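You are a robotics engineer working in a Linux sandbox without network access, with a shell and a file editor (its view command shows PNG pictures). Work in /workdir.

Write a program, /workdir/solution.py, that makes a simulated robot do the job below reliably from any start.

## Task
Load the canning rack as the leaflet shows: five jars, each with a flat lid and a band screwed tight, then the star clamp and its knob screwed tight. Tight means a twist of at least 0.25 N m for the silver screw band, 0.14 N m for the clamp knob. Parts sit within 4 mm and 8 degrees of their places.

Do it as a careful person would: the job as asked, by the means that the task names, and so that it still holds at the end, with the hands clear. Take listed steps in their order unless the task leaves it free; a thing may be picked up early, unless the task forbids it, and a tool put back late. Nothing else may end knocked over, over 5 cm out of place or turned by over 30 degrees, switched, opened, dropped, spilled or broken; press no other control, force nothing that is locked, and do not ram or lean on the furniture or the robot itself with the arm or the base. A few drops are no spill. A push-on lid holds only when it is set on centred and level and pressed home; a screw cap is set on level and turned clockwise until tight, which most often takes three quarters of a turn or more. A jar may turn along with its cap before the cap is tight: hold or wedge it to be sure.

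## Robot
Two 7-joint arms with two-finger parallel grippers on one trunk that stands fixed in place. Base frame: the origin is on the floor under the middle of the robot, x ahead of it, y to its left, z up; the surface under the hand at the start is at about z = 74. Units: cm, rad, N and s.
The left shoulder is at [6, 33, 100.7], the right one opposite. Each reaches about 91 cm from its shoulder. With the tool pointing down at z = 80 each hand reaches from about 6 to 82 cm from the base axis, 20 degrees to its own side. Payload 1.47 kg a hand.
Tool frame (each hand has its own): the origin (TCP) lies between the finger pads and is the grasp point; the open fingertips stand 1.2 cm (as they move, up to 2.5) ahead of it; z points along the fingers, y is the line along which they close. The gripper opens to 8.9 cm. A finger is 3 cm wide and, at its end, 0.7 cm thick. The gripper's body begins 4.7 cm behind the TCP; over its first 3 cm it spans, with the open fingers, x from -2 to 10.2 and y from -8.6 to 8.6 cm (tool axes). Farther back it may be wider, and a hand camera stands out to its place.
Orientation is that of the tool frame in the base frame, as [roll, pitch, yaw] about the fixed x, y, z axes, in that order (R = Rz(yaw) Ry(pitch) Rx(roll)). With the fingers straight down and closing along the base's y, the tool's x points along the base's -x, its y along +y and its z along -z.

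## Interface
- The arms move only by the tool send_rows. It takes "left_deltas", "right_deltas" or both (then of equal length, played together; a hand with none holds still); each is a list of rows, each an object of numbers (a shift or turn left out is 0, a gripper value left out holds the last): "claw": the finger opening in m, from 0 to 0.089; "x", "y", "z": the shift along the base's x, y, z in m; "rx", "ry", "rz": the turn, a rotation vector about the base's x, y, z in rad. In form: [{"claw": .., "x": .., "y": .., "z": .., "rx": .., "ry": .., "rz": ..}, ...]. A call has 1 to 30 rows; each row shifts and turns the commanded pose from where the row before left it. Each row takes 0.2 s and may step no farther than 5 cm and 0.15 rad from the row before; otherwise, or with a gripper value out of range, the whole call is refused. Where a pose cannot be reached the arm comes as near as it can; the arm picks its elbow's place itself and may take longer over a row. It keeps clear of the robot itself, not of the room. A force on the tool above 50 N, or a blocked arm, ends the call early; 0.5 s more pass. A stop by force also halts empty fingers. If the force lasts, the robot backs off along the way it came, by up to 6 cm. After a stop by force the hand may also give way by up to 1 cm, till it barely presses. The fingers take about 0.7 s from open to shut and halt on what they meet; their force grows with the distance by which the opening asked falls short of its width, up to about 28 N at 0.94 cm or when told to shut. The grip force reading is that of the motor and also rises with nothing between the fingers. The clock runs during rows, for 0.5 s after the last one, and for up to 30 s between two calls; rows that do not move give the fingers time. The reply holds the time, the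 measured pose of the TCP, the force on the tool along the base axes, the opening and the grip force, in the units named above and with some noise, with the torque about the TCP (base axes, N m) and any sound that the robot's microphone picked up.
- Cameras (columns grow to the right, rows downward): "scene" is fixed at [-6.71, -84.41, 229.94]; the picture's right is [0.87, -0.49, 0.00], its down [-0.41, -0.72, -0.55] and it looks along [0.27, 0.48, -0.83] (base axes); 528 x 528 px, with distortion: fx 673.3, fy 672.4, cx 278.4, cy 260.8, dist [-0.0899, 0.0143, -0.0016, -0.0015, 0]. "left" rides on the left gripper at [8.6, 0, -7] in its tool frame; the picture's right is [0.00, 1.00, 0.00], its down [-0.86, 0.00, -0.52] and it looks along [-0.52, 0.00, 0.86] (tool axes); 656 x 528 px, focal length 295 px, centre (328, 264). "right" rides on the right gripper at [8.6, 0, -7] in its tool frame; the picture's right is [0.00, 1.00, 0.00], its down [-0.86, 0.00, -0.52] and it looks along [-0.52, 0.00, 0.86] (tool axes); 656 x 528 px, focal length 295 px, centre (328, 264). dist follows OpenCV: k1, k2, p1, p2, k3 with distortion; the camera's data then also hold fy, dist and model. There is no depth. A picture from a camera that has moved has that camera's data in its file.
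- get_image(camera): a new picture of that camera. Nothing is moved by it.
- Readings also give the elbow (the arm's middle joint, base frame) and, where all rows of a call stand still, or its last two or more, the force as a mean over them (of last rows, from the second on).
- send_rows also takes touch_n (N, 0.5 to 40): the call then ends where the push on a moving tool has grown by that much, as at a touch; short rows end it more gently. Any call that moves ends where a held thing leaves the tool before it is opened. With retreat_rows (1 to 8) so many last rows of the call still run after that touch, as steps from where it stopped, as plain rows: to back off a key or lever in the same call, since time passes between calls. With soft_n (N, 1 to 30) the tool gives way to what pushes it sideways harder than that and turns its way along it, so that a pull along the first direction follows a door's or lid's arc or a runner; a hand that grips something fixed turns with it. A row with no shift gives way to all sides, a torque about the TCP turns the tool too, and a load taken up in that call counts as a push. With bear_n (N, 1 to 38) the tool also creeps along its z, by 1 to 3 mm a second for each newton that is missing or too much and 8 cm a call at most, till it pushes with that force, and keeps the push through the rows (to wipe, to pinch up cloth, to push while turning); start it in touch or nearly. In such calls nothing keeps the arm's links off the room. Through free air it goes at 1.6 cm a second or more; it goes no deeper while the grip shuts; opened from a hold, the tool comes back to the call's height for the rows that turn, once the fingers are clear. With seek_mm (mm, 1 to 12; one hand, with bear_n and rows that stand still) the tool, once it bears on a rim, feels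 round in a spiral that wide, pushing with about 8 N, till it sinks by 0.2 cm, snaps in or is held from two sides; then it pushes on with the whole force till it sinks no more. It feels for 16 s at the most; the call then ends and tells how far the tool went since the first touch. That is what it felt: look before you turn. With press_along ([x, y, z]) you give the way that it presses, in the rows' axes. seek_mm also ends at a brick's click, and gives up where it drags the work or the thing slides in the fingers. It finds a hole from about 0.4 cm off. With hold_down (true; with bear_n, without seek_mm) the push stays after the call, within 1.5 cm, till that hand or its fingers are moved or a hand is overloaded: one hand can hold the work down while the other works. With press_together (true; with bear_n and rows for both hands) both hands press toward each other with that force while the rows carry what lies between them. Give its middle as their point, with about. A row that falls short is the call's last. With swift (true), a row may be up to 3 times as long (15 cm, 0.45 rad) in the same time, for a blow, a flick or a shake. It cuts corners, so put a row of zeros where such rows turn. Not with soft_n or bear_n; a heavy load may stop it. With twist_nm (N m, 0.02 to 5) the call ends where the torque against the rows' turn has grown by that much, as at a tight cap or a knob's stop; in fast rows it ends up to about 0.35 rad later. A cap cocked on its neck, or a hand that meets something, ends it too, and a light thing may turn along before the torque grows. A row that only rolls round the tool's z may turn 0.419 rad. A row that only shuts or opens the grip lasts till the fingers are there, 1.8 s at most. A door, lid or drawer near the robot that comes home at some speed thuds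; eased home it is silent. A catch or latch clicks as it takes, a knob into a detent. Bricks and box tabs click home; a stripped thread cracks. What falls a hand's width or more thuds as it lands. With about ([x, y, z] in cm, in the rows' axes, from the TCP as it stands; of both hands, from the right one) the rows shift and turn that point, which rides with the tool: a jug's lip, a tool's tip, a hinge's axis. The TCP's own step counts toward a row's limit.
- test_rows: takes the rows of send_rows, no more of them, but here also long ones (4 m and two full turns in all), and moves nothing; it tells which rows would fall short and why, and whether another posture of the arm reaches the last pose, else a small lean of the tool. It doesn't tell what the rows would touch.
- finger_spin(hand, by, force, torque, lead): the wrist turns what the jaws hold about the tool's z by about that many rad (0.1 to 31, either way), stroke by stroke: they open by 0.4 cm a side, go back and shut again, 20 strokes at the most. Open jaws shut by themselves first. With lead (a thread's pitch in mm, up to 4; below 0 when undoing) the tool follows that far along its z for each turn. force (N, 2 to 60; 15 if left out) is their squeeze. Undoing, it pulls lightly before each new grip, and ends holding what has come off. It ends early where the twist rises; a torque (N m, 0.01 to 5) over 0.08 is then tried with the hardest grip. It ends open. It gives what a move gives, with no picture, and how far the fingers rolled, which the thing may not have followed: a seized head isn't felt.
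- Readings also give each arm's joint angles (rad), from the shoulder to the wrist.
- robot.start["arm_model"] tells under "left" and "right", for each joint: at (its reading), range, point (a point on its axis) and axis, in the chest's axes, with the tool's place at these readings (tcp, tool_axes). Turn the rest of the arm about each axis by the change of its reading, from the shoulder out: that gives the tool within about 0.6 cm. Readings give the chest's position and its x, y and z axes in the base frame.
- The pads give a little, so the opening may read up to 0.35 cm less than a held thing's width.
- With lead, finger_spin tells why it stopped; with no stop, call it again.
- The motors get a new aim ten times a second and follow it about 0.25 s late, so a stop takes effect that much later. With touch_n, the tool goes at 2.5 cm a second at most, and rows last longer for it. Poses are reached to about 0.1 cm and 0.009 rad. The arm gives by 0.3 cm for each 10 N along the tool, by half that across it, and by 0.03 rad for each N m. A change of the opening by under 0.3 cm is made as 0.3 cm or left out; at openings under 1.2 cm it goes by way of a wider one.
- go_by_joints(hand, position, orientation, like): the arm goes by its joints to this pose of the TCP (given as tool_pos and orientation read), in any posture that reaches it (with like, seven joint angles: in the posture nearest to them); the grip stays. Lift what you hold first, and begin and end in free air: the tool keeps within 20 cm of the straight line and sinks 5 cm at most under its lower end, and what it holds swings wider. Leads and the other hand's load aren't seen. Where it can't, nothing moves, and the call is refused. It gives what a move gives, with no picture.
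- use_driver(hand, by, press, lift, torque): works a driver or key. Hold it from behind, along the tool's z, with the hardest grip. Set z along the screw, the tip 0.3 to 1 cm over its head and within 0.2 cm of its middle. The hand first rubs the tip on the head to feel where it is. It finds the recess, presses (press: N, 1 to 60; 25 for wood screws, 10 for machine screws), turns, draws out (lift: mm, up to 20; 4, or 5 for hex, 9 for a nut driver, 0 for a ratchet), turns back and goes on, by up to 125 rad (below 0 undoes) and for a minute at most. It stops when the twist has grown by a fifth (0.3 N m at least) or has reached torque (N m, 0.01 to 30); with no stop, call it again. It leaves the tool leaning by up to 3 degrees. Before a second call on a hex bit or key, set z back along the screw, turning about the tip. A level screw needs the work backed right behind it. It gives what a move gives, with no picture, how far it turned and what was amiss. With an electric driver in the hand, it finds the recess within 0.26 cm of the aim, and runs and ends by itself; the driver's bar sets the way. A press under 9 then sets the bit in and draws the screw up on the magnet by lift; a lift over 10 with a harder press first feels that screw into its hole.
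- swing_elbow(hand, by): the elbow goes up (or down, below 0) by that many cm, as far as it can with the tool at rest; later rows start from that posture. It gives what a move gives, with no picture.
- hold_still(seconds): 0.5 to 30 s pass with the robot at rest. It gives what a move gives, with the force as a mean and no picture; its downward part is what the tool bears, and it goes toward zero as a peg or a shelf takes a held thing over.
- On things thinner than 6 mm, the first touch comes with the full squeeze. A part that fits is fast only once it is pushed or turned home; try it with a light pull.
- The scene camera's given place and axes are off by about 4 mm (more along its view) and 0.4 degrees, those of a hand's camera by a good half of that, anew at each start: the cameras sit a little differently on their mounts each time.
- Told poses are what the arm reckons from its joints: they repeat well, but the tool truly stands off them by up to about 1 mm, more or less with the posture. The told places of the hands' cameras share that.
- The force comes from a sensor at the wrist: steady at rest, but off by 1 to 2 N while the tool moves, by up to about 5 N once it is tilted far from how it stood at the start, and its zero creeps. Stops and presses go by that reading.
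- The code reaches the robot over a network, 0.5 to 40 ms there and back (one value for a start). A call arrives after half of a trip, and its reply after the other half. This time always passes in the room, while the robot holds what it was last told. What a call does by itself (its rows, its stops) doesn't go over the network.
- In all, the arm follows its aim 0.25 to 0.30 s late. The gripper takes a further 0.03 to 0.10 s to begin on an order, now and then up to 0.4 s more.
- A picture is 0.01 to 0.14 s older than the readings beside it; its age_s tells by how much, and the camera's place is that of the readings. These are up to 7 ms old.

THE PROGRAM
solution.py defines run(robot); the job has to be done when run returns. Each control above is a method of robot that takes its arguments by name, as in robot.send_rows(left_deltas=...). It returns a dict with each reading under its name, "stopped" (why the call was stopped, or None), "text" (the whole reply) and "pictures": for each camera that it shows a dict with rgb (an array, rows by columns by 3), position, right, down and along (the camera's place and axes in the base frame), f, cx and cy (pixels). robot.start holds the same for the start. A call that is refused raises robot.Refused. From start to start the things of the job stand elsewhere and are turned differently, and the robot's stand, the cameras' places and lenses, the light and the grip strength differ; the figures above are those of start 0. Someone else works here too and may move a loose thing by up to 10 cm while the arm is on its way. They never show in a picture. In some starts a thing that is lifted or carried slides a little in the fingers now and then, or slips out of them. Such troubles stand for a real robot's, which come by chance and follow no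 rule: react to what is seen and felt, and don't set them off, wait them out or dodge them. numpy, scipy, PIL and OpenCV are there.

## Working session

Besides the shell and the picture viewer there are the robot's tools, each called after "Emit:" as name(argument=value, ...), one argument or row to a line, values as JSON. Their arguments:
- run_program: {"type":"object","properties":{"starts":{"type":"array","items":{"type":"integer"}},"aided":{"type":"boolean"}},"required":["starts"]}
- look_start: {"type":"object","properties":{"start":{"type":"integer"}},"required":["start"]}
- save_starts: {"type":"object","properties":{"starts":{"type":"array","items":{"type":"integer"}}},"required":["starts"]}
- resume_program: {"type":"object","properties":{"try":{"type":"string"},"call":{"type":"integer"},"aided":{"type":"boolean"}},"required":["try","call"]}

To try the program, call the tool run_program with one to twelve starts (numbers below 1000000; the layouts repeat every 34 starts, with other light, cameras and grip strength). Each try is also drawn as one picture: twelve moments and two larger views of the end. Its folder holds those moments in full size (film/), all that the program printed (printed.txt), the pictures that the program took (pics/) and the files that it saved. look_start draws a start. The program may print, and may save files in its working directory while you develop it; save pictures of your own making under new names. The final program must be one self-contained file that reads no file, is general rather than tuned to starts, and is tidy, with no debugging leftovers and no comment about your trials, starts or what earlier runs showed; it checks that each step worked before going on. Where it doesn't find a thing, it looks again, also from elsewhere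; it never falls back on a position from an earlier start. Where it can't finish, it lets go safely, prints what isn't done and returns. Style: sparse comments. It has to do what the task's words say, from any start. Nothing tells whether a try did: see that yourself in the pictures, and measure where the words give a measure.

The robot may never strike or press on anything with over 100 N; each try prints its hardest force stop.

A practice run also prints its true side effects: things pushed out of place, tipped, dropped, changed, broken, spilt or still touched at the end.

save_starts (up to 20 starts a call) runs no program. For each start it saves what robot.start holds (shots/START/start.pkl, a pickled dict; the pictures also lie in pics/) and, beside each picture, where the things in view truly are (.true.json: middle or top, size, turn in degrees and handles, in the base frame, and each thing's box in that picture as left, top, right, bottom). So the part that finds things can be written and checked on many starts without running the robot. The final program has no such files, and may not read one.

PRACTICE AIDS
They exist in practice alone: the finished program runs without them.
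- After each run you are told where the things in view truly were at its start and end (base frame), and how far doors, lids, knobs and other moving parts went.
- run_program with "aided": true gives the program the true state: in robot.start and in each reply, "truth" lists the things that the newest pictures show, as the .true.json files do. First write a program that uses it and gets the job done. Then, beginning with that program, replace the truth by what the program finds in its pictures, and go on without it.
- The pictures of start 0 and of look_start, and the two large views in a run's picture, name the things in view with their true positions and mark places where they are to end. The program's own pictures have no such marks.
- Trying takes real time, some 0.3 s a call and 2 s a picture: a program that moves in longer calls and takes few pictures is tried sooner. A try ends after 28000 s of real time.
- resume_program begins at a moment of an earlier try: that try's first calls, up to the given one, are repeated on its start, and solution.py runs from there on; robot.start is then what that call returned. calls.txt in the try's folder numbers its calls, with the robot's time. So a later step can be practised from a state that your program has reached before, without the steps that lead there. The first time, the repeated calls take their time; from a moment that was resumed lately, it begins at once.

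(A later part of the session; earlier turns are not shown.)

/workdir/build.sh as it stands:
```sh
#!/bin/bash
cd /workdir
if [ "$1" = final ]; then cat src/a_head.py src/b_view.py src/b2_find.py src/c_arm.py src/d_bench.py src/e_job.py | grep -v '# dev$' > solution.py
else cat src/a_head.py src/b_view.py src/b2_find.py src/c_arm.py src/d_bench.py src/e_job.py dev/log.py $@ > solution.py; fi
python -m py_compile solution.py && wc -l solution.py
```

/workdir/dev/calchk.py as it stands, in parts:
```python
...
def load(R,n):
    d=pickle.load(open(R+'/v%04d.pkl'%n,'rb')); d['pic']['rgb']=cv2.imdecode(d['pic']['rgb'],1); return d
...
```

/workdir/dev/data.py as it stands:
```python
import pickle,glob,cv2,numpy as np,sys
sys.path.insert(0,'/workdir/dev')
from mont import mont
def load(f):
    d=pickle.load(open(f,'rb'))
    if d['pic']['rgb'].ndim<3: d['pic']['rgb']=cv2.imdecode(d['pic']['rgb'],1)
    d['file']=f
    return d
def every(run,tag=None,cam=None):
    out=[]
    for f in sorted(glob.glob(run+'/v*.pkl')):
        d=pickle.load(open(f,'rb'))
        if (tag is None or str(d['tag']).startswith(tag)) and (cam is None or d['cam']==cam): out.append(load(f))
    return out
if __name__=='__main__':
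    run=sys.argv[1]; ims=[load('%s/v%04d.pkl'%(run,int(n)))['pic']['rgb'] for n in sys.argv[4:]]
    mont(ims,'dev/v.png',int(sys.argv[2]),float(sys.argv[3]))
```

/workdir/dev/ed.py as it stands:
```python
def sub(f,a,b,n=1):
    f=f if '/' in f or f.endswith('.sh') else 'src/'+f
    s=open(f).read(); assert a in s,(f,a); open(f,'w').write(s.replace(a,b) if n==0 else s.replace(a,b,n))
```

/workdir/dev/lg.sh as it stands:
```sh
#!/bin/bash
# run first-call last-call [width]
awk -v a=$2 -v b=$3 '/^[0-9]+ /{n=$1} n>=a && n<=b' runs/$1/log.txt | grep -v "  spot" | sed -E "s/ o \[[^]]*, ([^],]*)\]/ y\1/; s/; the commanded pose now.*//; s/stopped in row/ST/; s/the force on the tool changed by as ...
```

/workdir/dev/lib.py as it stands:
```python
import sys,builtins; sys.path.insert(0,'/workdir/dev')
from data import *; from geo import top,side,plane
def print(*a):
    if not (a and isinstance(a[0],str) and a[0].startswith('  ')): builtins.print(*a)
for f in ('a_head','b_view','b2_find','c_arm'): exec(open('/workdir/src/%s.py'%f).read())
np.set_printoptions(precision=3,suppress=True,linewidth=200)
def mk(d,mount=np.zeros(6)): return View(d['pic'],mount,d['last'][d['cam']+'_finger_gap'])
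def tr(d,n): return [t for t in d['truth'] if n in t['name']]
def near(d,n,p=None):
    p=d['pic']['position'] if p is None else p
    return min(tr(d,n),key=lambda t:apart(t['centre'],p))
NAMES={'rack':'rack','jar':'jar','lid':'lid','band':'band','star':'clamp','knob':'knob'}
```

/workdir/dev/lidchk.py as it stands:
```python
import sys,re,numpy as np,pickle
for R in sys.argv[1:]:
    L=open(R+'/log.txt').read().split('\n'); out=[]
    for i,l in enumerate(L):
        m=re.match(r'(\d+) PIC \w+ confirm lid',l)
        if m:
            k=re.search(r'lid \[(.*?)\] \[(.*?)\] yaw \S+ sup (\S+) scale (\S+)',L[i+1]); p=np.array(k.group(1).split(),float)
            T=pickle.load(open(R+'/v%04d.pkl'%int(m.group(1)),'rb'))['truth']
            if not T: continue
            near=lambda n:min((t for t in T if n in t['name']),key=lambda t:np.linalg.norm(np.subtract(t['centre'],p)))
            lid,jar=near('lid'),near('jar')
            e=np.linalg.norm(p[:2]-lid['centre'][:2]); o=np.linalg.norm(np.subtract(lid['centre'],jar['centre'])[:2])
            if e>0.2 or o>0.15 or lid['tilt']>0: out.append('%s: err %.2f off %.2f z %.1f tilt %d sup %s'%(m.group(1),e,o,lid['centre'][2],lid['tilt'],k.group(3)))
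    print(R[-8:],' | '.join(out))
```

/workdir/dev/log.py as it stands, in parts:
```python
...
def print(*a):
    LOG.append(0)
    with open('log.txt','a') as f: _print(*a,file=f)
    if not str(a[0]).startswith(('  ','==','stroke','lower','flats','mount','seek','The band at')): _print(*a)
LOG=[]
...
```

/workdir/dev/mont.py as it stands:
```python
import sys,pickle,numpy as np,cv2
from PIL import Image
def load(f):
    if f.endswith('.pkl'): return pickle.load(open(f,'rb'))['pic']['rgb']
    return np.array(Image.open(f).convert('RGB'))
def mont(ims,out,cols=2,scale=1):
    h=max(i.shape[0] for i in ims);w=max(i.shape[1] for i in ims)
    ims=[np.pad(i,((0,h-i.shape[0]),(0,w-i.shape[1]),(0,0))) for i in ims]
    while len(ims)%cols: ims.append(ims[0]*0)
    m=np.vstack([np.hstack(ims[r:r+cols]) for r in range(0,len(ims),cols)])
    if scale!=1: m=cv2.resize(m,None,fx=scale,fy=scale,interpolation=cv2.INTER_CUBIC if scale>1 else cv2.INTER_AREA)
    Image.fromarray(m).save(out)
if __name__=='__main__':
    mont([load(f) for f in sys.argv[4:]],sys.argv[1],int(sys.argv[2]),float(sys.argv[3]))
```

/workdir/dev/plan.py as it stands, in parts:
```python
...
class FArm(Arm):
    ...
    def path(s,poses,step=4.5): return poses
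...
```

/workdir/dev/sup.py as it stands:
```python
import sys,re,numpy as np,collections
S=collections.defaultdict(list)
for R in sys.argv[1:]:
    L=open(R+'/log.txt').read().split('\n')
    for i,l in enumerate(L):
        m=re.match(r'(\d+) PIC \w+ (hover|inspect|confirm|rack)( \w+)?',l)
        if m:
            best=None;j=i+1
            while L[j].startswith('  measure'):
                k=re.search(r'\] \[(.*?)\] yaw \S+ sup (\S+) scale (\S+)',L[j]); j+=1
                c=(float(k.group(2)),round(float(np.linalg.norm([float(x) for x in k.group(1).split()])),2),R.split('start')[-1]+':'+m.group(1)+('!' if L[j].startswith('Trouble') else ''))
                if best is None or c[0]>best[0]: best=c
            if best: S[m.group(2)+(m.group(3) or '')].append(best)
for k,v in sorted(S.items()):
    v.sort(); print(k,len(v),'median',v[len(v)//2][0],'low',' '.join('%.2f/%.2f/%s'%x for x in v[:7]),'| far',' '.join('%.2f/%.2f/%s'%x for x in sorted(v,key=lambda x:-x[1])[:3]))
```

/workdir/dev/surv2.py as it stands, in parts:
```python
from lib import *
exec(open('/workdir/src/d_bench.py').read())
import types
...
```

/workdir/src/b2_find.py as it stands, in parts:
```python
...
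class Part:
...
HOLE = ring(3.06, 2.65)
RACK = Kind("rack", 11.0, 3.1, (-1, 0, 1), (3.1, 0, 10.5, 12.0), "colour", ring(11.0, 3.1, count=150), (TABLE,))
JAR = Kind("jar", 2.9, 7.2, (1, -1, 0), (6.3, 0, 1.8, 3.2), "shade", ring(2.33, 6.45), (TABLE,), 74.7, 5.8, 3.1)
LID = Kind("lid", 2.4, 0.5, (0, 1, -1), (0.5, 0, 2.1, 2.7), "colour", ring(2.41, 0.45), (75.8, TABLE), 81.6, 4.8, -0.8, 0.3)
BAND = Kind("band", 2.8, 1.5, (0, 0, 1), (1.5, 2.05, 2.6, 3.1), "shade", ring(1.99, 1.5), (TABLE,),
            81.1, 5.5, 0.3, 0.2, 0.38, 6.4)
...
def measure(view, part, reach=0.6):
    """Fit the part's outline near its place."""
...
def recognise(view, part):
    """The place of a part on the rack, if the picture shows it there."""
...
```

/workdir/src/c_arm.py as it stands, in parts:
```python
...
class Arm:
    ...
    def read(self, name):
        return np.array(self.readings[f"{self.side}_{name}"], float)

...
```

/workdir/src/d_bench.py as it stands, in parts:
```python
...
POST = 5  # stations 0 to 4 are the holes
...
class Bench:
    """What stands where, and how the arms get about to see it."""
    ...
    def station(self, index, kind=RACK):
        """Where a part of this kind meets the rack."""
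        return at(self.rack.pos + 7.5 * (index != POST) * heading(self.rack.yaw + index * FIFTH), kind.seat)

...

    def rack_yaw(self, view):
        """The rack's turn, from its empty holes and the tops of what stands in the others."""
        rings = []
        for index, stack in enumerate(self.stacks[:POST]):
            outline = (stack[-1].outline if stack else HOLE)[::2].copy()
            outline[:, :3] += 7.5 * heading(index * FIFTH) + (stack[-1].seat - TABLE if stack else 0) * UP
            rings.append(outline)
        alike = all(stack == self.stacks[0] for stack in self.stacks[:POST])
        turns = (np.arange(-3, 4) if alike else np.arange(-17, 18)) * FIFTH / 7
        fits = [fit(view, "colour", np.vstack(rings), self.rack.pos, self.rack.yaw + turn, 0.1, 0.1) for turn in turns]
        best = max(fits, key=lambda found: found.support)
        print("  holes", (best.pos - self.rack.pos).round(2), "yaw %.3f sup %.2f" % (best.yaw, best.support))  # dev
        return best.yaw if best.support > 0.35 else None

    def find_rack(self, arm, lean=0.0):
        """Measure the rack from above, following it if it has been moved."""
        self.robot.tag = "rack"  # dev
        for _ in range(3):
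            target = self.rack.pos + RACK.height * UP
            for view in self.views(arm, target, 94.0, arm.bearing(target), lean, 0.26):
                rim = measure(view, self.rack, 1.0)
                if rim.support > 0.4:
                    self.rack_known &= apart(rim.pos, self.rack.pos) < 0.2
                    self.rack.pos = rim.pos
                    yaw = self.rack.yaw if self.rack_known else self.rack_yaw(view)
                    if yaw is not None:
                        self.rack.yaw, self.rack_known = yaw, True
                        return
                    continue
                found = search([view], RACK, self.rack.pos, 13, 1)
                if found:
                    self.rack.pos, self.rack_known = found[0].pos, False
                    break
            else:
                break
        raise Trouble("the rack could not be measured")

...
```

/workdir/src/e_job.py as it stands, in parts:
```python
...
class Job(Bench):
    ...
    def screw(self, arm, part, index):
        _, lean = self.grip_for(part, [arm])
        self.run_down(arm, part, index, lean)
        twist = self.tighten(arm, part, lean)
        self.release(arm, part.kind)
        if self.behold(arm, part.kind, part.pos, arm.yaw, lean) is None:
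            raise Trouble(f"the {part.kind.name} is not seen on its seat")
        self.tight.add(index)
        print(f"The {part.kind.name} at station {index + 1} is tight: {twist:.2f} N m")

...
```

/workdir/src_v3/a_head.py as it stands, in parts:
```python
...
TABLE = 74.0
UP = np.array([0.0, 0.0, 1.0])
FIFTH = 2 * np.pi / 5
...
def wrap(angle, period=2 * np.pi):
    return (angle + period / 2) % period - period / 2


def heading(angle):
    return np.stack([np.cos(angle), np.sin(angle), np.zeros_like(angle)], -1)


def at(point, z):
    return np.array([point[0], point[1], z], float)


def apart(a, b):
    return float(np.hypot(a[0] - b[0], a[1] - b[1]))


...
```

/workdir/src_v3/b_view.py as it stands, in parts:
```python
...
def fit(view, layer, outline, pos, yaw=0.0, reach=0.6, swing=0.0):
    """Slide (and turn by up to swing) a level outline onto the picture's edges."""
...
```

```bash
cd /workdir && dev/lg.sh 030_start133 69 74 130 | sed -E 's/ J \[[^]]*\]?//'; echo ...; dev/lg.sh 030_start133 88 112 130 | sed -E 's/ J \[[^]]*\]?//'; python dev/data.py runs/030_start133 3 0.6 85 87 89 91 93 95
```

```text
69 PIC left hover jar
 measure jar [49.84 24.38 74. ] [-0.26 0.06] yaw 0.000 sup 0.47 scale 0.031
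70 l t132 n11 {'touch_n': 4.0} p [50.17,24.34,79.25] y-0.19 F [0.1,0.0,0.1] Tz 0.0 g 7.2 0.1 
71 l t133 n1 p [50.11,24.35,79.26] y-0.19 F [0.2,-0.1,0.0] Tz 0.0 g 5.73 16.2 
 held jar [-0.13 -0.02 1.66] tilt 0 yaw 89.0 [50.0,24.4,77.6]
72 l t134 n3 p [50.2,24.4,80.52] y-0.19 F [0.1,0.0,-2.3] Tz 0.0 g 5.73 16.3 
 held jar [-0.11 -0.08 1.62] tilt 0 yaw 89.0 [50.1,24.5,78.9]
73 l t137 n8 p [62.01,18.36,83.95] y-0.285 F [0.0,-0.2,-2.0] Tz -0.01 g 5.57 16.2 
 held jar [-2.21 -0.03 2.85] tilt 0 yaw 68.0 [59.9,19.0,81.1]
74 l t143 n12 {'touch_n': 5} p [70.23,5.84,84.11] y-0.401 F [0.2,0.1,-2.2] Tz -0.01 g 5.57 15.9 
 held jar [-2.2 -0. 2.91] tilt 0 yaw 61.0 [68.2,6.7,81.2]
...
88 l t176 n7 p [64.98,5.87,94.53] y-0.002 F [0.1,0.1,-0.1] Tz -0.01 g 6.78 0.2 
89 PIC left confirm jar
 measure jar [70.85 5.63 74.7 ] [ 0.65 -0.25] yaw 0.261 sup 0.35 scale 0.055
90 l t178 n10 p [67.17,9.03,99.49] y-0.8 F [0.1,0.1,-0.1] Tz -0.01 g 6.85 0.1 
91 PIC left confirm jar
 measure jar [70.78 5.74 74.7 ] [ 0.58 -0.14] yaw 0.261 sup 0.26 scale 0.041
92 l t180 n6 p [60.93,4.92,94.01] y-0.468 F [-0.1,0.2,-0.2] Tz -0.01 g 6.78 0.0 
93 PIC left confirm jar
94 l t182 n7 p [61.76,4.06,97.98] y-0.075 F [0.1,0.0,0.1] Tz -0.01 g 6.78 0.0 
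95 PIC left confirm jar
96 l t185 n10 p [63.0,3.84,102.95] y-0.869 F [0.0,-0.1,-0.2] Tz -0.01 g 6.78 0.1 
97 PIC left confirm jar
== jar 0
98 l t187 n7 p [61.02,5.0,94.08] y-0.475 F [0.0,0.0,-0.1] Tz -0.01 g 6.78 0.1 
99 PIC left rack
 measure rack [62.96 3.94 74. ] [ 0. -0.01] yaw 0.261 sup 0.88 scale 0.012
100 l t188 n1 p [61.02,5.0,94.07] y-0.475 F [0.1,0.0,-0.1] Tz 0.0 g 7.2 0.1 
101 l t190 n6 p [61.28,7.34,89.99] y-0.098 F [0.0,0.1,-0.1] Tz 0.0 g 7.2 0.0 
102 PIC left inspect jar
 measure jar [67.24 6.7 74. ] [-0.05 -0.05] yaw 0.000 sup 0.42 scale 0.067
 measure jar [67.83 6.6 77.1 ] [ 0.08 -0.08] yaw 0.000 sup 0.97 scale 0.044
103 l t192 n5 p [67.92,6.52,87.33] y-0.099 F [0.1,-0.1,-0.1] Tz -0.02 g 7.2 0.1 
104 PIC left hover jar
 measure jar [67.57 6.66 77.1 ] [-0.26 0.07] yaw 0.000 sup 0.82 scale 0.004
105 l t194 n11 {'touch_n': 4.0} p [67.76,6.72,82.33] y-0.108 F [0.0,0.0,0.0] Tz -0.01 g 7.2 0.0 
106 l t196 n1 p [67.78,6.73,82.35] y-0.108 F [-0.3,-0.5,0.0] Tz 0.0 g 5.76 16.9 
 held jar [ 0.01 -0.08 1.65] tilt 0 yaw 60.0 [67.8,6.8,80.7]
107 l t197 n3 p [67.76,6.73,84.11] y-0.109 F [0.1,0.0,-2.2] Tz -0.02 g 5.76 16.7 
 held jar [ 0.03 -0.07 1.71] tilt 1 yaw 60.0 [67.8,6.8,82.4]
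108 l t199 n4 {'touch_n': 5} p [70.2,5.84,83.97] y-0.393 F [0.1,0.1,-2.1] Tz -0.01 g 5.76 16.6 
 held jar [ 0.07 -0.09 1.67] tilt 0 yaw 43.0 [70.3,5.9,82.3]
109 l t204 n26 {'touch_n': 7.0} p [70.17,6.04,79.99] y-0.401 F [0.3,-1.0,-2.0] Tz -0.02 g 5.76 16.4 ST 24 (
 held jar [ 0. -0.07 1.69] tilt 0 yaw 43.0 [70.2,6.1,78.3]
lower jar [-0.03 0.04 0.04] [ 0.3 -1. -2. ]
110 l t205 n1 p [70.15,6.13,80.01] y-0.401 F [0.2,0.2,-0.1] Tz 0.0 g 6.85 0.1 
111 l t207 n4 p [70.21,6.16,84.4] y-0.401 F [0.1,0.1,0.1] Tz -0.02 g 6.85 0.2 
112 l t208 n6 p [64.73,8.16,90.46] y-0.402 F [0.3,0.0,0.0] Tz -0.01 g 6.85 0.1 
```

```bash
cd /workdir && cat > dev/rackmv.py <<'E'
import sys,glob,pickle,numpy as np
for R in sys.argv[1:]:
    last=None; out=[]
    for f in sorted(glob.glob(R+'/v*.pkl')):
        d=pickle.load(open(f,'rb'))
        t=[t for t in d.get('truth') or [] if 'rack' in t['name']]
        if not t: continue
        p=np.array(t[0]['centre'][:2])
        if last is not None and np.linalg.norm(p-last[0])>0.25: out.append('%s(%s)->%s(%s) %s'%(last[1],last[2],f[-8:-4],d['tag'],(p-last[0]).round(1)))
        last=p,f[-8:-4],d['tag']
    if out: print(R,out)
E
python dev/rackmv.py runs/02[2-8]_* runs/030_*; python dev/sup.py runs/030_* | tail -20; python dev/lidchk.py runs/030_*; grep -h "is tight" runs/030_*/log.txt | awk '{print $2,$8}' | sort | uniq -c | tr '\n' ';'
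```

```text
runs/027_start71 ['0036(cal)->0038(cal) [-2.   5.7]']
runs/028_start135 ['0530(hover knob)->0635(confirm knob) [-0.3  0.1]']
runs/028_start94 ['0159(hover jar)->0180(rack) [ 1.  -3.4]', '0189(hover jar)->0211(rack) [ 0.5 -3.1]', '0220(hover jar)->0237(rack) [ 1.6 -2.4]']
runs/030_start138 ['0073(hover jar)->0086(confirm jar) [-0.4  0.1]']
runs/030_start78 ['0051(hover jar)->0065(confirm jar) [-0.4  0.1]']
confirm band 63 median 1.0 low 0.31/0.19/94:381 0.33/0.56/94:385 0.35/0.57/94:383 0.92/0.27/110:502 0.96/0.24/82:504 1.00/0.02/132:279 1.00/0.03/132:447 | far 0.35/0.57/94:383 0.33/0.56/94:385 1.00/0.36/94:359
confirm jar 63 median 0.88 low 0.26/0.60/133:91 0.35/0.70/133:89 0.47/0.62/133:87 0.51/0.28/109:128 0.57/0.32/138:154 0.58/0.24/109:77 0.61/0.34/78:137 | far 0.35/0.70/133:89 0.47/0.62/133:87 0.26/0.60/133:91
confirm lid 125 median 0.76 low 0.44/0.19/82:150 0.47/0.19/94:169 0.51/0.33/110:255 0.53/0.06/109:182 0.56/0.25/77:279 0.57/0.10/133:255 0.60/0.31/94:187 | far 0.65/0.36/94:151 0.81/0.35/115:205 0.85/0.35/138:305
confirm star 15 median 0.96 low 0.00/0.00/73:538 0.06/0.48/73:540 0.09/0.71/73:542 0.85/0.07/115:570 0.86/0.07/94:591 0.87/0.06/138:546 0.93/0.05/133:559 | far 0.09/0.71/73:542 0.06/0.48/73:540 0.96/0.09/132:531
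hover band 62 median 1.0 low 0.00/0.00/94:235! 0.94/0.01/132:457 1.00/0.01/109:246 1.00/0.01/110:452 1.00/0.01/127:238 1.00/0.01/127:293 1.00/0.01/133:265 | far 1.00/0.10/73:467 1.00/0.09/82:459 1.00/0.08/110:382
hover jar 64 median 0.6 low 0.00/0.00/115:84! 0.17/0.74/77:102! 0.44/0.21/127:68 0.46/0.27/109:101 0.47/0.27/133:69 0.47/0.27/78:108 0.49/0.32/115:142 | far 0.17/0.74/77:102! 0.71/0.34/109:135 0.54/0.33/115:159
hover knob 12 median 0.65 low 0.49/0.09/73:619 0.57/0.08/77:631 0.62/0.02/94:598 0.62/0.05/127:531 0.62/0.16/110:581 0.64/0.15/78:536 0.65/0.08/82:536 | far 0.65/0.17/109:555 0.65/0.17/115:577 0.62/0.16/110:581
hover lid 63 median 0.89 low 0.65/0.02/78:201 0.67/0.04/133:208 0.67/0.08/78:165 0.69/0.02/78:219 0.69/0.04/133:190 0.71/0.02/115:176 0.72/0.01/133:226 | far 0.88/0.09/82:176 0.96/0.09/82:212 0.99/0.09/73:145
hover star 14 median 0.76 low 0.46/0.36/73:570 0.69/0.04/127:514 0.72/0.05/133:549 0.73/0.01/110:564 0.73/0.02/115:555 0.75/0.02/77:614 0.75/0.07/73:599 | far 0.46/0.36/73:570 0.77/0.17/82:513 0.75/0.07/73:599
inspect band 63 median 1.0 low 0.00/0.00/94:246! 1.00/0.01/94:310 1.00/0.01/94:468 1.00/0.03/127:346 1.00/0.03/132:286 1.00/0.06/73:345 1.00/0.06/94:414 | far 1.00/0.57/133:493 1.00/0.56/133:319 1.00/0.54/133:263
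inspect jar 69 median 1.0 low 0.00/0.00/115:93 0.00/0.00/115:95! 0.00/0.00/77:111 0.00/0.00/77:113 0.00/0.00/77:115! 0.97/0.11/133:102 0.97/0.27/78:49 | far 0.99/0.68/94:121 1.00/0.61/133:118 0.99/0.60/77:180
inspect knob 12 median 0.96 low 0.90/0.09/73:617 0.90/0.24/115:575 0.90/0.28/78:534 0.93/0.18/110:579 0.93/0.49/127:529 0.96/0.29/109:553 0.96/0.43/133:564 | far 0.93/0.49/127:529 0.96/0.43/133:564 1.00/0.37/77:629
inspect lid 63 median 1.0 low 0.94/0.21/94:193 0.94/0.30/82:136 0.96/0.15/109:169 0.96/0.16/77:266 0.96/0.16/94:211 0.96/0.17/77:284 0.96/0.23/78:163 | far 1.00/0.53/133:242 1.00/0.52/133:224 1.00/0.48/133:188
inspect star 14 median 1.0 low 0.90/1.37/73:568 0.99/0.20/115:553 0.99/0.25/138:534 1.00/0.03/94:579 1.00/0.07/73:597 1.00/0.14/132:519 1.00/0.15/110:562 | far 0.90/1.37/73:568 1.00/0.52/73:523 1.00/0.49/82:511
rack 230 median 0.67 low 0.49/0.01/133:561 0.50/0.02/127:526 0.51/0.02/115:497 0.51/0.14/133:544 0.53/0.01/138:550 0.53/0.01/94:576 0.53/0.02/115:550 | far 0.91/0.53/94:48 0.92/0.48/127:44 0.98/0.46/78:67
start109 200: err 0.20 off 0.00 z 81.8 tilt 0 sup 0.69 | 420: err 0.23 off 0.00 z 81.8 tilt 0 sup 0.86
start110 
start115 205: err 0.10 off 0.61 z 82.0 tilt 8 sup 0.81 | 322: err 0.09 off 0.61 z 82.0 tilt 7 sup 0.75
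start127 
start132 
start133 219: err 0.08 off 0.36 z 82.0 tilt 6 sup 0.78 | 372: err 0.04 off 0.36 z 82.0 tilt 6 sup 0.83
start138 
_start73 
_start77 471: err 0.21 off 0.00 z 81.8 tilt 0 sup 0.68
_start78 401: err 0.22 off 0.10 z 81.8 tilt 0 sup 0.79
_start82 
_start94 
      3 band 0.32;     14 band 0.33;      8 band 0.34;      9 band 0.35;     10 band 0.36;      7 band 0.37;      2 band 0.38;      1 band 0.39;      3 band 0.40;      1 band 0.41;      1 band 0.42;      1 band 0.46;      3 knob 0.20;      6 knob 0.21;      1 knob 0.22;      1 knob 0.23;      1 knob 0.24;
```

```bash
cd /workdir && dev/lg.sh 030_start78 44 68 130 | sed -E 's/ J \[[^]]*\]?//'; echo ...; dev/lg.sh 030_start138 76 84 130 | sed -E 's/ J \[[^]]*\]?//'; grep -c "^seek" runs/030_*/log.txt | tr '\n' ' '; grep -h -A5 "^seek" runs/030_*/log.txt | grep -h "^seek" | tr '\n' ' '
```

```text
44 PIC left rack
 measure rack [55.52 10.04 74. ] [-0.35 -0.14] yaw 0.000 sup 0.93 scale 0.015
 holes [-0.02 -0.01 0. ] yaw 0.006 sup 0.72
== jar 0
45 l t86 n4 p [53.45,10.96,93.97] y-0.431 F [0.0,0.0,0.0] Tz 0.0 g 8.87 0.1 
46 PIC left rack
 measure rack [55.52 10.05 74. ] [0.01 0.01] yaw 0.006 sup 0.91 scale 0.007
47 l t87 n1 p [53.44,10.96,93.97] y-0.432 F [0.1,0.1,0.1] Tz 0.0 g 7.19 0.1 
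48 l t89 n8 p [42.54,27.55,90.0] y-0.15 F [0.2,0.0,0.0] Tz 0.0 g 7.19 0.1 
49 PIC left inspect jar
 measure jar [48.13 26.78 74. ] [-0.24 0.12] yaw 0.000 sup 0.97 scale 0.016
50 l t91 n6 p [48.22,26.81,84.32] y-0.15 F [0.0,-0.1,0.1] Tz 0.0 g 7.19 0.0 
51 PIC left hover jar
 measure jar [47.83 26.82 74. ] [-0.3 0.04] yaw 0.000 sup 0.53 scale 0.067
52 l t94 n11 {'touch_n': 4.0} p [48.06,26.78,79.29] y-0.15 F [0.1,-0.1,0.2] Tz 0.0 g 7.19 0.1 
53 l t95 n1 p [48.03,26.75,79.32] y-0.152 F [-0.2,-0.4,0.1] Tz 0.01 g 5.8 20.8 
 held jar [0.07 0.04 1.72] tilt 0 yaw -132.0 [48.1,26.7,77.6]
54 l t96 n3 p [48.07,26.75,80.42] y-0.152 F [0.1,0.0,-2.2] Tz 0.0 g 5.8 21.7 
 held jar [ 0.03 -0.04 1.72] tilt 1 yaw -132.0 [48.1,26.8,78.7]
55 l t98 n7 p [57.92,22.55,84.17] y-0.253 F [0.0,0.3,-2.2] Tz -0.01 g 5.8 21.0 
 held jar [0.09 0.03 1.67] tilt 0 yaw -138.0 [58.0,22.5,82.5]
56 l t105 n12 {'touch_n': 5} p [62.88,10.04,84.06] y-0.382 F [-0.1,-0.2,-2.2] Tz 0.01 g 5.77 21.1 
 held jar [ 0.09 -0.11 1.76] tilt 0 yaw -141.0 [63.0,10.1,82.3]
57 l t108 n26 {'touch_n': 7.0} p [62.97,10.09,82.14] y-0.382 F [0.0,-0.2,-2.1] Tz -0.01 g 5.77 20.6 ST 14 (
 held jar [ 0.11 -0.05 1.74] tilt 0 yaw -141.0 [63.1,10.1,80.4]
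seek 2.12
58 l t125 n3 {'bear_n': 5,'seek_mm': 3,'press_along': [0,0,-1]} p [62.59,10.2,80.08] y-0.386 F [0.3,-0.3,0.7] Tz -0.01 g 5.77 16.9
 held jar [ 0.1 -0.05 1.78] tilt 0 yaw -140.0 [62.7,10.2,78.3]
59 l t126 n3 p [62.64,10.19,80.15] y-0.384 F [-1.8,-0.2,-2.7] Tz 0.0 g 5.77 16.7 
 held jar [ 0.06 -0.04 1.75] tilt 0 yaw -140.0 [62.7,10.2,78.4]
60 l t128 n3 p [62.63,10.19,80.18] y-0.384 F [-0.7,-0.1,-2.5] Tz 0.0 g 5.77 17.1 
 held jar [ 0.07 -0.05 1.78] tilt 0 yaw -140.0 [62.7,10.2,78.4]
61 l t129 n8 {'touch_n': 7.0} p [62.57,10.14,80.07] y-0.384 F [0.1,-0.1,-1.7] Tz 0.0 g 5.77 16.5 ST 5 (left
 held jar [ 0.09 -0.1 1.77] tilt 0 yaw -140.0 [62.7,10.2,78.3]
lower jar [-0.34 0.08 0.05] [ 0.1 -0.1 -1.7]
62 l t130 n1 p [62.58,10.14,80.09] y-0.384 F [0.0,0.1,0.0] Tz -0.01 g 6.79 0.1 
63 l t131 n4 p [62.56,10.17,84.49] y-0.384 F [0.2,0.0,0.1] Tz 0.0 g 6.79 0.1 
64 l t133 n6 p [57.56,12.31,90.44] y-0.384 F [0.0,-0.2,0.0] Tz 0.0 g 6.79 0.2 
65 PIC left confirm jar
 measure jar [62.7 10.23 74.7 ] [-0.33 0.14] yaw 0.006 sup 0.83 scale 0.036
== jar 4
66 l t135 n5 p [53.56,11.02,93.99] y-0.431 F [0.1,0.0,0.2] Tz 0.0 g 6.79 0.1 
67 PIC left rack
 measure rack [55.08 10.13 74. ] [-0.45 0.08] yaw 0.006 sup 0.98 scale 0.013
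 holes [-0.02 -0.01 0. ] yaw 0.011 sup 0.56
68 l t137 n1 p [53.49,10.98,93.99] y-0.431 F [0.3,-0.1,0.0] Tz 0.0 g 7.19 0.1 
...
76 l t169 n3 p [39.86,30.44,80.37] y-0.07 F [0.0,0.0,-2.0] Tz 0.01 g 5.71 21.7 
 held jar [0.15 0.02 1.57] tilt 0 yaw 6.0 [40.0,30.4,78.8]
77 l t172 n15 p [57.93,11.83,84.1] y-0.131 F [0.2,-0.1,-1.9] Tz 0.0 g 5.71 21.9 
 held jar [0.08 0.03 1.6 ] tilt 0 yaw 2.0 [58.0,11.8,82.5]
78 l t178 n12 {'touch_n': 5} p [64.71,23.77,84.04] y-0.154 F [-0.2,-0.1,-2.1] Tz 0.0 g 5.71 22.2 
 held jar [0.1 0.06 1.64] tilt 0 yaw 1.0 [64.8,23.7,82.4]
79 l t182 n26 {'touch_n': 7.0} p [64.72,23.73,81.91] y-0.154 F [0.0,0.0,-2.2] Tz 0.0 g 5.71 21.8 ST 14 (left
 held jar [0.08 0.02 1.71] tilt 0 yaw 1.0 [64.8,23.7,80.2]
seek 1.97
80 l t200 n3 {'bear_n': 5,'seek_mm': 3,'press_along': [0,0,-1]} p [64.23,23.65,79.95] y-0.112 F [2.2,-1.0,1.3] Tz 0.01 g 5.71 22.1
 held jar [0.16 0.03 1.65] tilt 0 yaw 3.0 [64.4,23.6,78.3]
81 l t202 n3 p [64.25,23.61,80.06] y-0.112 F [0.0,0.0,-2.0] Tz 0.0 g 5.71 22.3 
 held jar [0.15 0.09 1.66] tilt 0 yaw 3.0 [64.4,23.5,78.4]
82 l t203 n8 {'touch_n': 7.0} p [64.27,23.6,79.95] y-0.112 F [-0.2,-0.1,-2.0] Tz 0.0 g 5.71 22.5 ST 5 (left
 held jar [0.13 0.08 1.65] tilt 0 yaw 3.0 [64.4,23.5,78.3]
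lower jar [-0.41 -0.15 0.01] [-0.2 -0.1 -2. ]
83 l t204 n1 p [64.28,23.6,79.96] y-0.112 F [-0.1,0.1,0.1] Tz 0.0 g 6.79 0.2 
84 l t205 n4 p [64.3,23.56,84.36] y-0.112 F [-0.1,-0.1,-0.1] Tz 0.0 g 6.79 0.0 
runs/030_start109/log.txt:5 runs/030_start110/log.txt:1 runs/030_start115/log.txt:3 runs/030_start127/log.txt:2 runs/030_start132/log.txt:1 runs/030_start133/log.txt:2 runs/030_start138/log.txt:2 runs/030_start73/log.txt:4 runs/030_start77/log.txt:2 runs/030_start78/log.txt:4 runs/030_start82/log.txt:4 runs/030_start94/log.txt:1 seek 0.86 seek 0.7 seek 0.89 seek 1.19 seek -0.06 seek -0.12 seek 0.9 seek 1.19 seek -0.07 seek 2.03 seek 0.01 seek 0.32 seek 3.57 seek -0.14 seek 1.97 seek 0.34 seek 2.17 seek 0.91 seek 1.16 seek -0.07 seek 0.96 seek -0.06 seek 2.12 seek 2.13 seek 2.07 seek 0.38 seek 2.19 seek 0.97 seek 1.15 seek 0.34 seek -0.08 
```

```bash
cd /workdir && grep -h "  holes" runs/030_*/log.txt | awk '{print $NF}' | tr '\n' ' '; cat > dev/yawchk.py <<'E'
import sys,re; sys.path.insert(0,'/workdir/dev')
from lib import *
for f in ('d_bench',): exec(open('/workdir/src/%s.py'%f).read())
from multiprocessing import Pool
def mounts(R):
    return {m[0]:np.array(m[1].split(),float) for m in re.findall(r'mount (\w+) \[(.*?)\]',open(R+'/log.txt').read())}
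def one(R):
    M=mounts(R); out=[]; rng=np.random.default_rng(0)
    for d in every(R,'rack'):
        t=near(d,'rack'); B=Bench.__new__(Bench); y=np.radians(t['yaw']+90)
        B.rack=Part(RACK,at(t['centre'],74.),y); B.stacks=[[] for _ in range(6)]
        for i in range(5):
            s=B.station(i)
            for k in (JAR,LID,BAND):
                if any(apart(u['centre'],s)<1 for u in tr(d,k.name)): B.stacks[i].append(k)
        if any(apart(u['centre'],t['centre'])<1 for u in tr(d,'clamp')): continue
        n=sum(map(len,B.stacks))
        if n>=10: continue
        v=mk(d,M[d['cam']]); rim=measure(v,B.rack,1.0); B.rack.pos=rim.pos; B.rack.yaw=y+rng.uniform(-.3,.3)
        g=B.rack_yaw(v)
        out.append((n,np.nan if g is None else wrap(g-y,FIFTH if n in (0,5,10) else 2*np.pi),apart(rim.pos,t['centre']),R[-3:]+':'+d['file'][-8:-4]))
    return out
if __name__=='__main__':
    with Pool(4) as p: res=sum(p.map(one,sys.argv[1:]),[])
    for n in sorted({r[0] for r in res}):
        e=np.array([r[1] for r in res if r[0]==n]); print(n,len(e),'none',np.isnan(e).sum(),'rms %.3f max %.3f'%(np.sqrt(np.nanmean(e**2)),np.nanmax(abs(e))),'rim max %.2f'%max(r[2] for r in res if r[0]==n),[r[3] for r in res if r[0]==n and not abs(r[1])<0.035])
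E
nproc; time python dev/yawchk.py runs/030_*
```

```text
0.74 0.71 0.72 0.70 0.67 0.78 0.62 0.63 0.55 0.68 0.71 0.66 0.62 0.77 0.80 0.72 0.56 0.73 0.69 2
0 24 none 0 rms 0.006 max 0.013 rim max 0.18 []
1 16 none 0 rms 0.946 max 2.530 rim max 0.16 ['109:0079', 't78:0067', 't94:0067']
2 14 none 0 rms 0.336 max 1.259 rim max 0.17 ['110:0080']
3 12 none 0 rms 0.009 max 0.017 rim max 0.15 []
4 13 none 0 rms 0.010 max 0.025 rim max 0.15 []
5 12 none 0 rms 0.015 max 0.028 rim max 0.15 []
6 12 none 0 rms 1.494 max 2.536 rim max 0.15 ['127:0156', '133:0185', '138:0174', 't78:0160', 't94:0153']
7 12 none 0 rms 1.033 max 2.500 rim max 0.21 ['109:0184', '115:0207', '133:0203', 't82:0171', 't94:0171']
8 12 none 0 rms 1.539 max 2.525 rim max 0.22 ['109:0202', '110:0216', '115:0226', '133:0221', '138:0211', 't78:0196']
9 12 none 0 rms 1.357 max 2.519 rim max 0.22 ['110:0234', '132:0207', '133:0239', 't78:0214', 't94:0208']
real	0m28.680s
user	0m54.210s
sys	0m1.236s
```

```bash
cd /workdir && python - <<'E'
import sys; sys.path.insert(0,'dev')
from ed import sub
s=open('src/d_bench.py').read()
a=s.index('    def rack_yaw'); b=s.index('    def find_rack')
new='''    def rack_yaw(self, view):
        """The rack's turn, from its empty holes and the tops of what stands in the others."""
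        tops = {index: stack[-1] for index, stack in enumerate(self.stacks[:POST]) if stack}
        rings = []
        for index in range(POST):
            outline, seat = (tops[index].outline, tops[index].seat) if index in tops else (HOLE, TABLE)
            rings.append(outline[::2] + [*at(7.5 * heading(index * FIFTH), seat - TABLE), 0, 0, 0])
        turns = self.rack.yaw + np.arange(-17, 18) * FIFTH / 7
        best = max((fit(view, "colour", np.vstack(rings), self.rack.pos, turn, 0.1, 0.1) for turn in turns),
                   key=lambda found: found.support)
        print("  holes", (best.pos - self.rack.pos).round(2), "yaw %.3f sup %.2f" % (best.yaw, best.support))  # dev
        if best.support < 0.35:
            return None

        def matches(yaw):
            parts = [Part(kind, at(self.rack.pos + 7.5 * heading(yaw + index * FIFTH), kind.seat)) for index, kind in tops.items()]
            return sum(recognise(view, part) is not None for part in parts)

        nearest = self.rack.yaw + wrap(best.yaw - self.rack.yaw, FIFTH)
        return max((nearest + fifths * FIFTH for fifths in (0, 1, -1, 2, -2)), key=matches)

'''
open('src/d_bench.py','w').write(s[:a]+new+s[b:])
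sub('dev/yawchk.py','rng.uniform(-.3,.3)','rng.uniform(-1.5,1.5)')
sub('dev/yawchk.py','        if n>=10: continue\n','')
sub('dev/yawchk.py','(0,5,10)','(0,5,10,15)')
sub('dev/yawchk.py','        if any(apart(u[\'centre\'],t[\'centre\'])<1','''        for i in range(5):  # the band that the truth leaves out
            if B.stacks[i]==[JAR,LID] and recognise(mk(d,M[d['cam']]),Part(BAND,B.station(i,BAND)-0.3*UP)) is not None: B.stacks[i].append(BAND)
        if any(apart(u['centre'],t['centre'])<1''')
sub('dev/yawchk.py','Pool(4)','Pool(2)')
E
time python dev/yawchk.py runs/030_*
```

```text
0 24 none 0 rms 0.006 max 0.012 rim max 0.18 []
1 16 none 0 rms 0.006 max 0.012 rim max 0.16 []
2 14 none 0 rms 0.009 max 0.025 rim max 0.17 []
3 12 none 0 rms 0.009 max 0.018 rim max 0.15 []
4 13 none 0 rms 0.014 max 0.029 rim max 0.15 []
5 12 none 0 rms 0.017 max 0.029 rim max 0.15 []
6 12 none 0 rms 0.017 max 0.030 rim max 0.15 []
7 12 none 0 rms 0.014 max 0.024 rim max 0.21 []
8 12 none 0 rms 0.010 max 0.020 rim max 0.22 []
9 12 none 0 rms 0.007 max 0.013 rim max 0.22 []
10 14 none 0 rms 0.009 max 0.014 rim max 0.15 []
11 12 none 0 rms 0.723 max 1.261 rim max 0.16 ['110:0320', '138:0303', 't82:0280', 't94:0305']
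12 14 none 0 rms 0.007 max 0.013 rim max 0.14 []
13 12 none 0 rms 0.008 max 0.012 rim max 0.21 []
14 12 none 0 rms 0.012 max 0.020 rim max 0.18 []
15 15 none 0 rms 0.014 max 0.020 rim max 0.15 []
real	0m56.428s
user	1m44.226s
sys	0m0.858s
```

```bash
cd /workdir && python - <<'E'
import sys; sys.path.insert(0,'dev')
from ed import sub
sub('e_job.py','''print(f"The {part.kind.name} at station {index + 1} is tight: {twist:.2f} N m")''','''print(f"Tightened a {part.kind.name} to {twist:.2f} N m")''')
sub('dev/log.py',"'The band at'","'Tightened a band'")
E
./build.sh final; awk 'length>120{print FILENAME":"NR": "$0}' solution.py; python -m pyflakes solution.py 2>&1 | head; python - <<'E'
import ast,re,collections
s=open('/workdir/solution.py').read(); t=ast.parse(s)
names=collections.Counter(re.findall(r'[A-Za-z_]\w*',s))
for n in ast.walk(t):
    if isinstance(n,(ast.FunctionDef,ast.ClassDef)) and names[n.name]<2: print('unused',n.name)
    if isinstance(n,ast.Name) and isinstance(n.ctx,ast.Store) and names[n.id]<2: print('unused var',n.id)
    if isinstance(n,ast.alias) and names[(n.asname or n.name).split('.')[0]]<2: print('unused import',n.name)
    if isinstance(n,ast.FunctionDef):
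        used={m.id for m in ast.walk(n) if isinstance(m,ast.Name) and isinstance(m.ctx,ast.Load)}
        for a in n.args.args:
            if a.arg not in used and a.arg!='self': print('unused arg',n.name,a.arg)
        for m in ast.walk(n):
            if isinstance(m,ast.Name) and isinstance(m.ctx,ast.Store) and m.id not in used and m.id!='_': print('unused local',n.name,m.id)
E
```

```text
1211 solution.py
solution.py:164:             change = np.linalg.solve((terms.T * weights) @ terms + np.diag([0.01, 0.01, 0.01, 1]), (terms.T * weights) @ found)
solution.py:179:             rays = np.column_stack([(pixels - [lens["cx"], lens["cy"]]) / lens["f"], np.ones(len(pixels))]) @ view.axes.T
solution.py:224: LID = Kind("lid", 2.4, 0.5, (0, 1, -1), (0.5, 0, 2.1, 2.7), "colour", ring(2.41, 0.45), (75.8, TABLE), 81.6, 4.8, -0.8, 0.3)
solution.py:227: STAR = Kind("star", 7.0, 1.6, (-1, 0, 1), (1.0, 0.8, 1.8, 7.5), "blueness", fivefold(*ARM_SIDES), (76.2, TABLE), 82.25, 3.3, 0.55)
solution.py:346:     count, labels, stats, _ = cv2.connectedComponentsWithStats(cv2.morphologyEx(np.uint8(pale), cv2.MORPH_OPEN, np.ones((5, 5))))
solution.py:384:     points = [(x, side * (gap / 2 + out), tip - back) for x in (-1.5, 0, 1.5) for side in (-1, 1) for out, back in profile]
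solution.py:468:                 hand=self.side, position=self.pos.tolist(), orientation=self.read("orientation").tolist(), like=EASY_POSTURE))
solution.py:616:         cost = 1 + (over * (discs[:, 3] - TABLE)).max(2) ** 2 / 2.5 + 4 * np.maximum(self.table[..., 0].min() - grid[..., 0], 0)
solution.py:690:         return [part.disc for part in self.loose + [self.rack] if part is not but] + [(x + 8, y, 8) for x, y, _ in self.leaflet]
solution.py:697:                 views += [self.look_from(arm, (np.array([x, y, 104.0]), 0.0, 0.1 + x / 190)) for x, y in stops[arm.side]]
solution.py:755:             parts = [Part(kind, at(self.rack.pos + 7.5 * heading(yaw + index * FIFTH), kind.seat)) for index, kind in tops.items()]
solution.py:829:         yaw = self.best_yaw(arm, kind, part.pos, lean, lambda yaw: sum(abs(wrap(yaw - old, np.pi)) < 0.7 for old in part.tried))
solution.py:918:             pose = grip_pose(LID, seat, self.best_yaw(arm, LID, seat, lean, lambda yaw: abs(wrap(yaw - across, np.pi))), lean)
solution.py:1132:         loads = {JAR: self.load_jar, LID: self.load_lid, BAND: self.load_band, STAR: self.load_star, KNOB: self.load_knob}
solution.py:1143:         self.stands = [(*part.pos[:2], 9.5 if part.kind is LID else 8.0, part.disc[3]) for part in self.loose if part.pos[2] > TABLE]
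solution.py:1152:             self.steps += [(kind, index) for index in sorted(range(POST), key=lambda i: -apart(self.station(i), arm.shoulder))]
python3.13: No module named pyflakes
```

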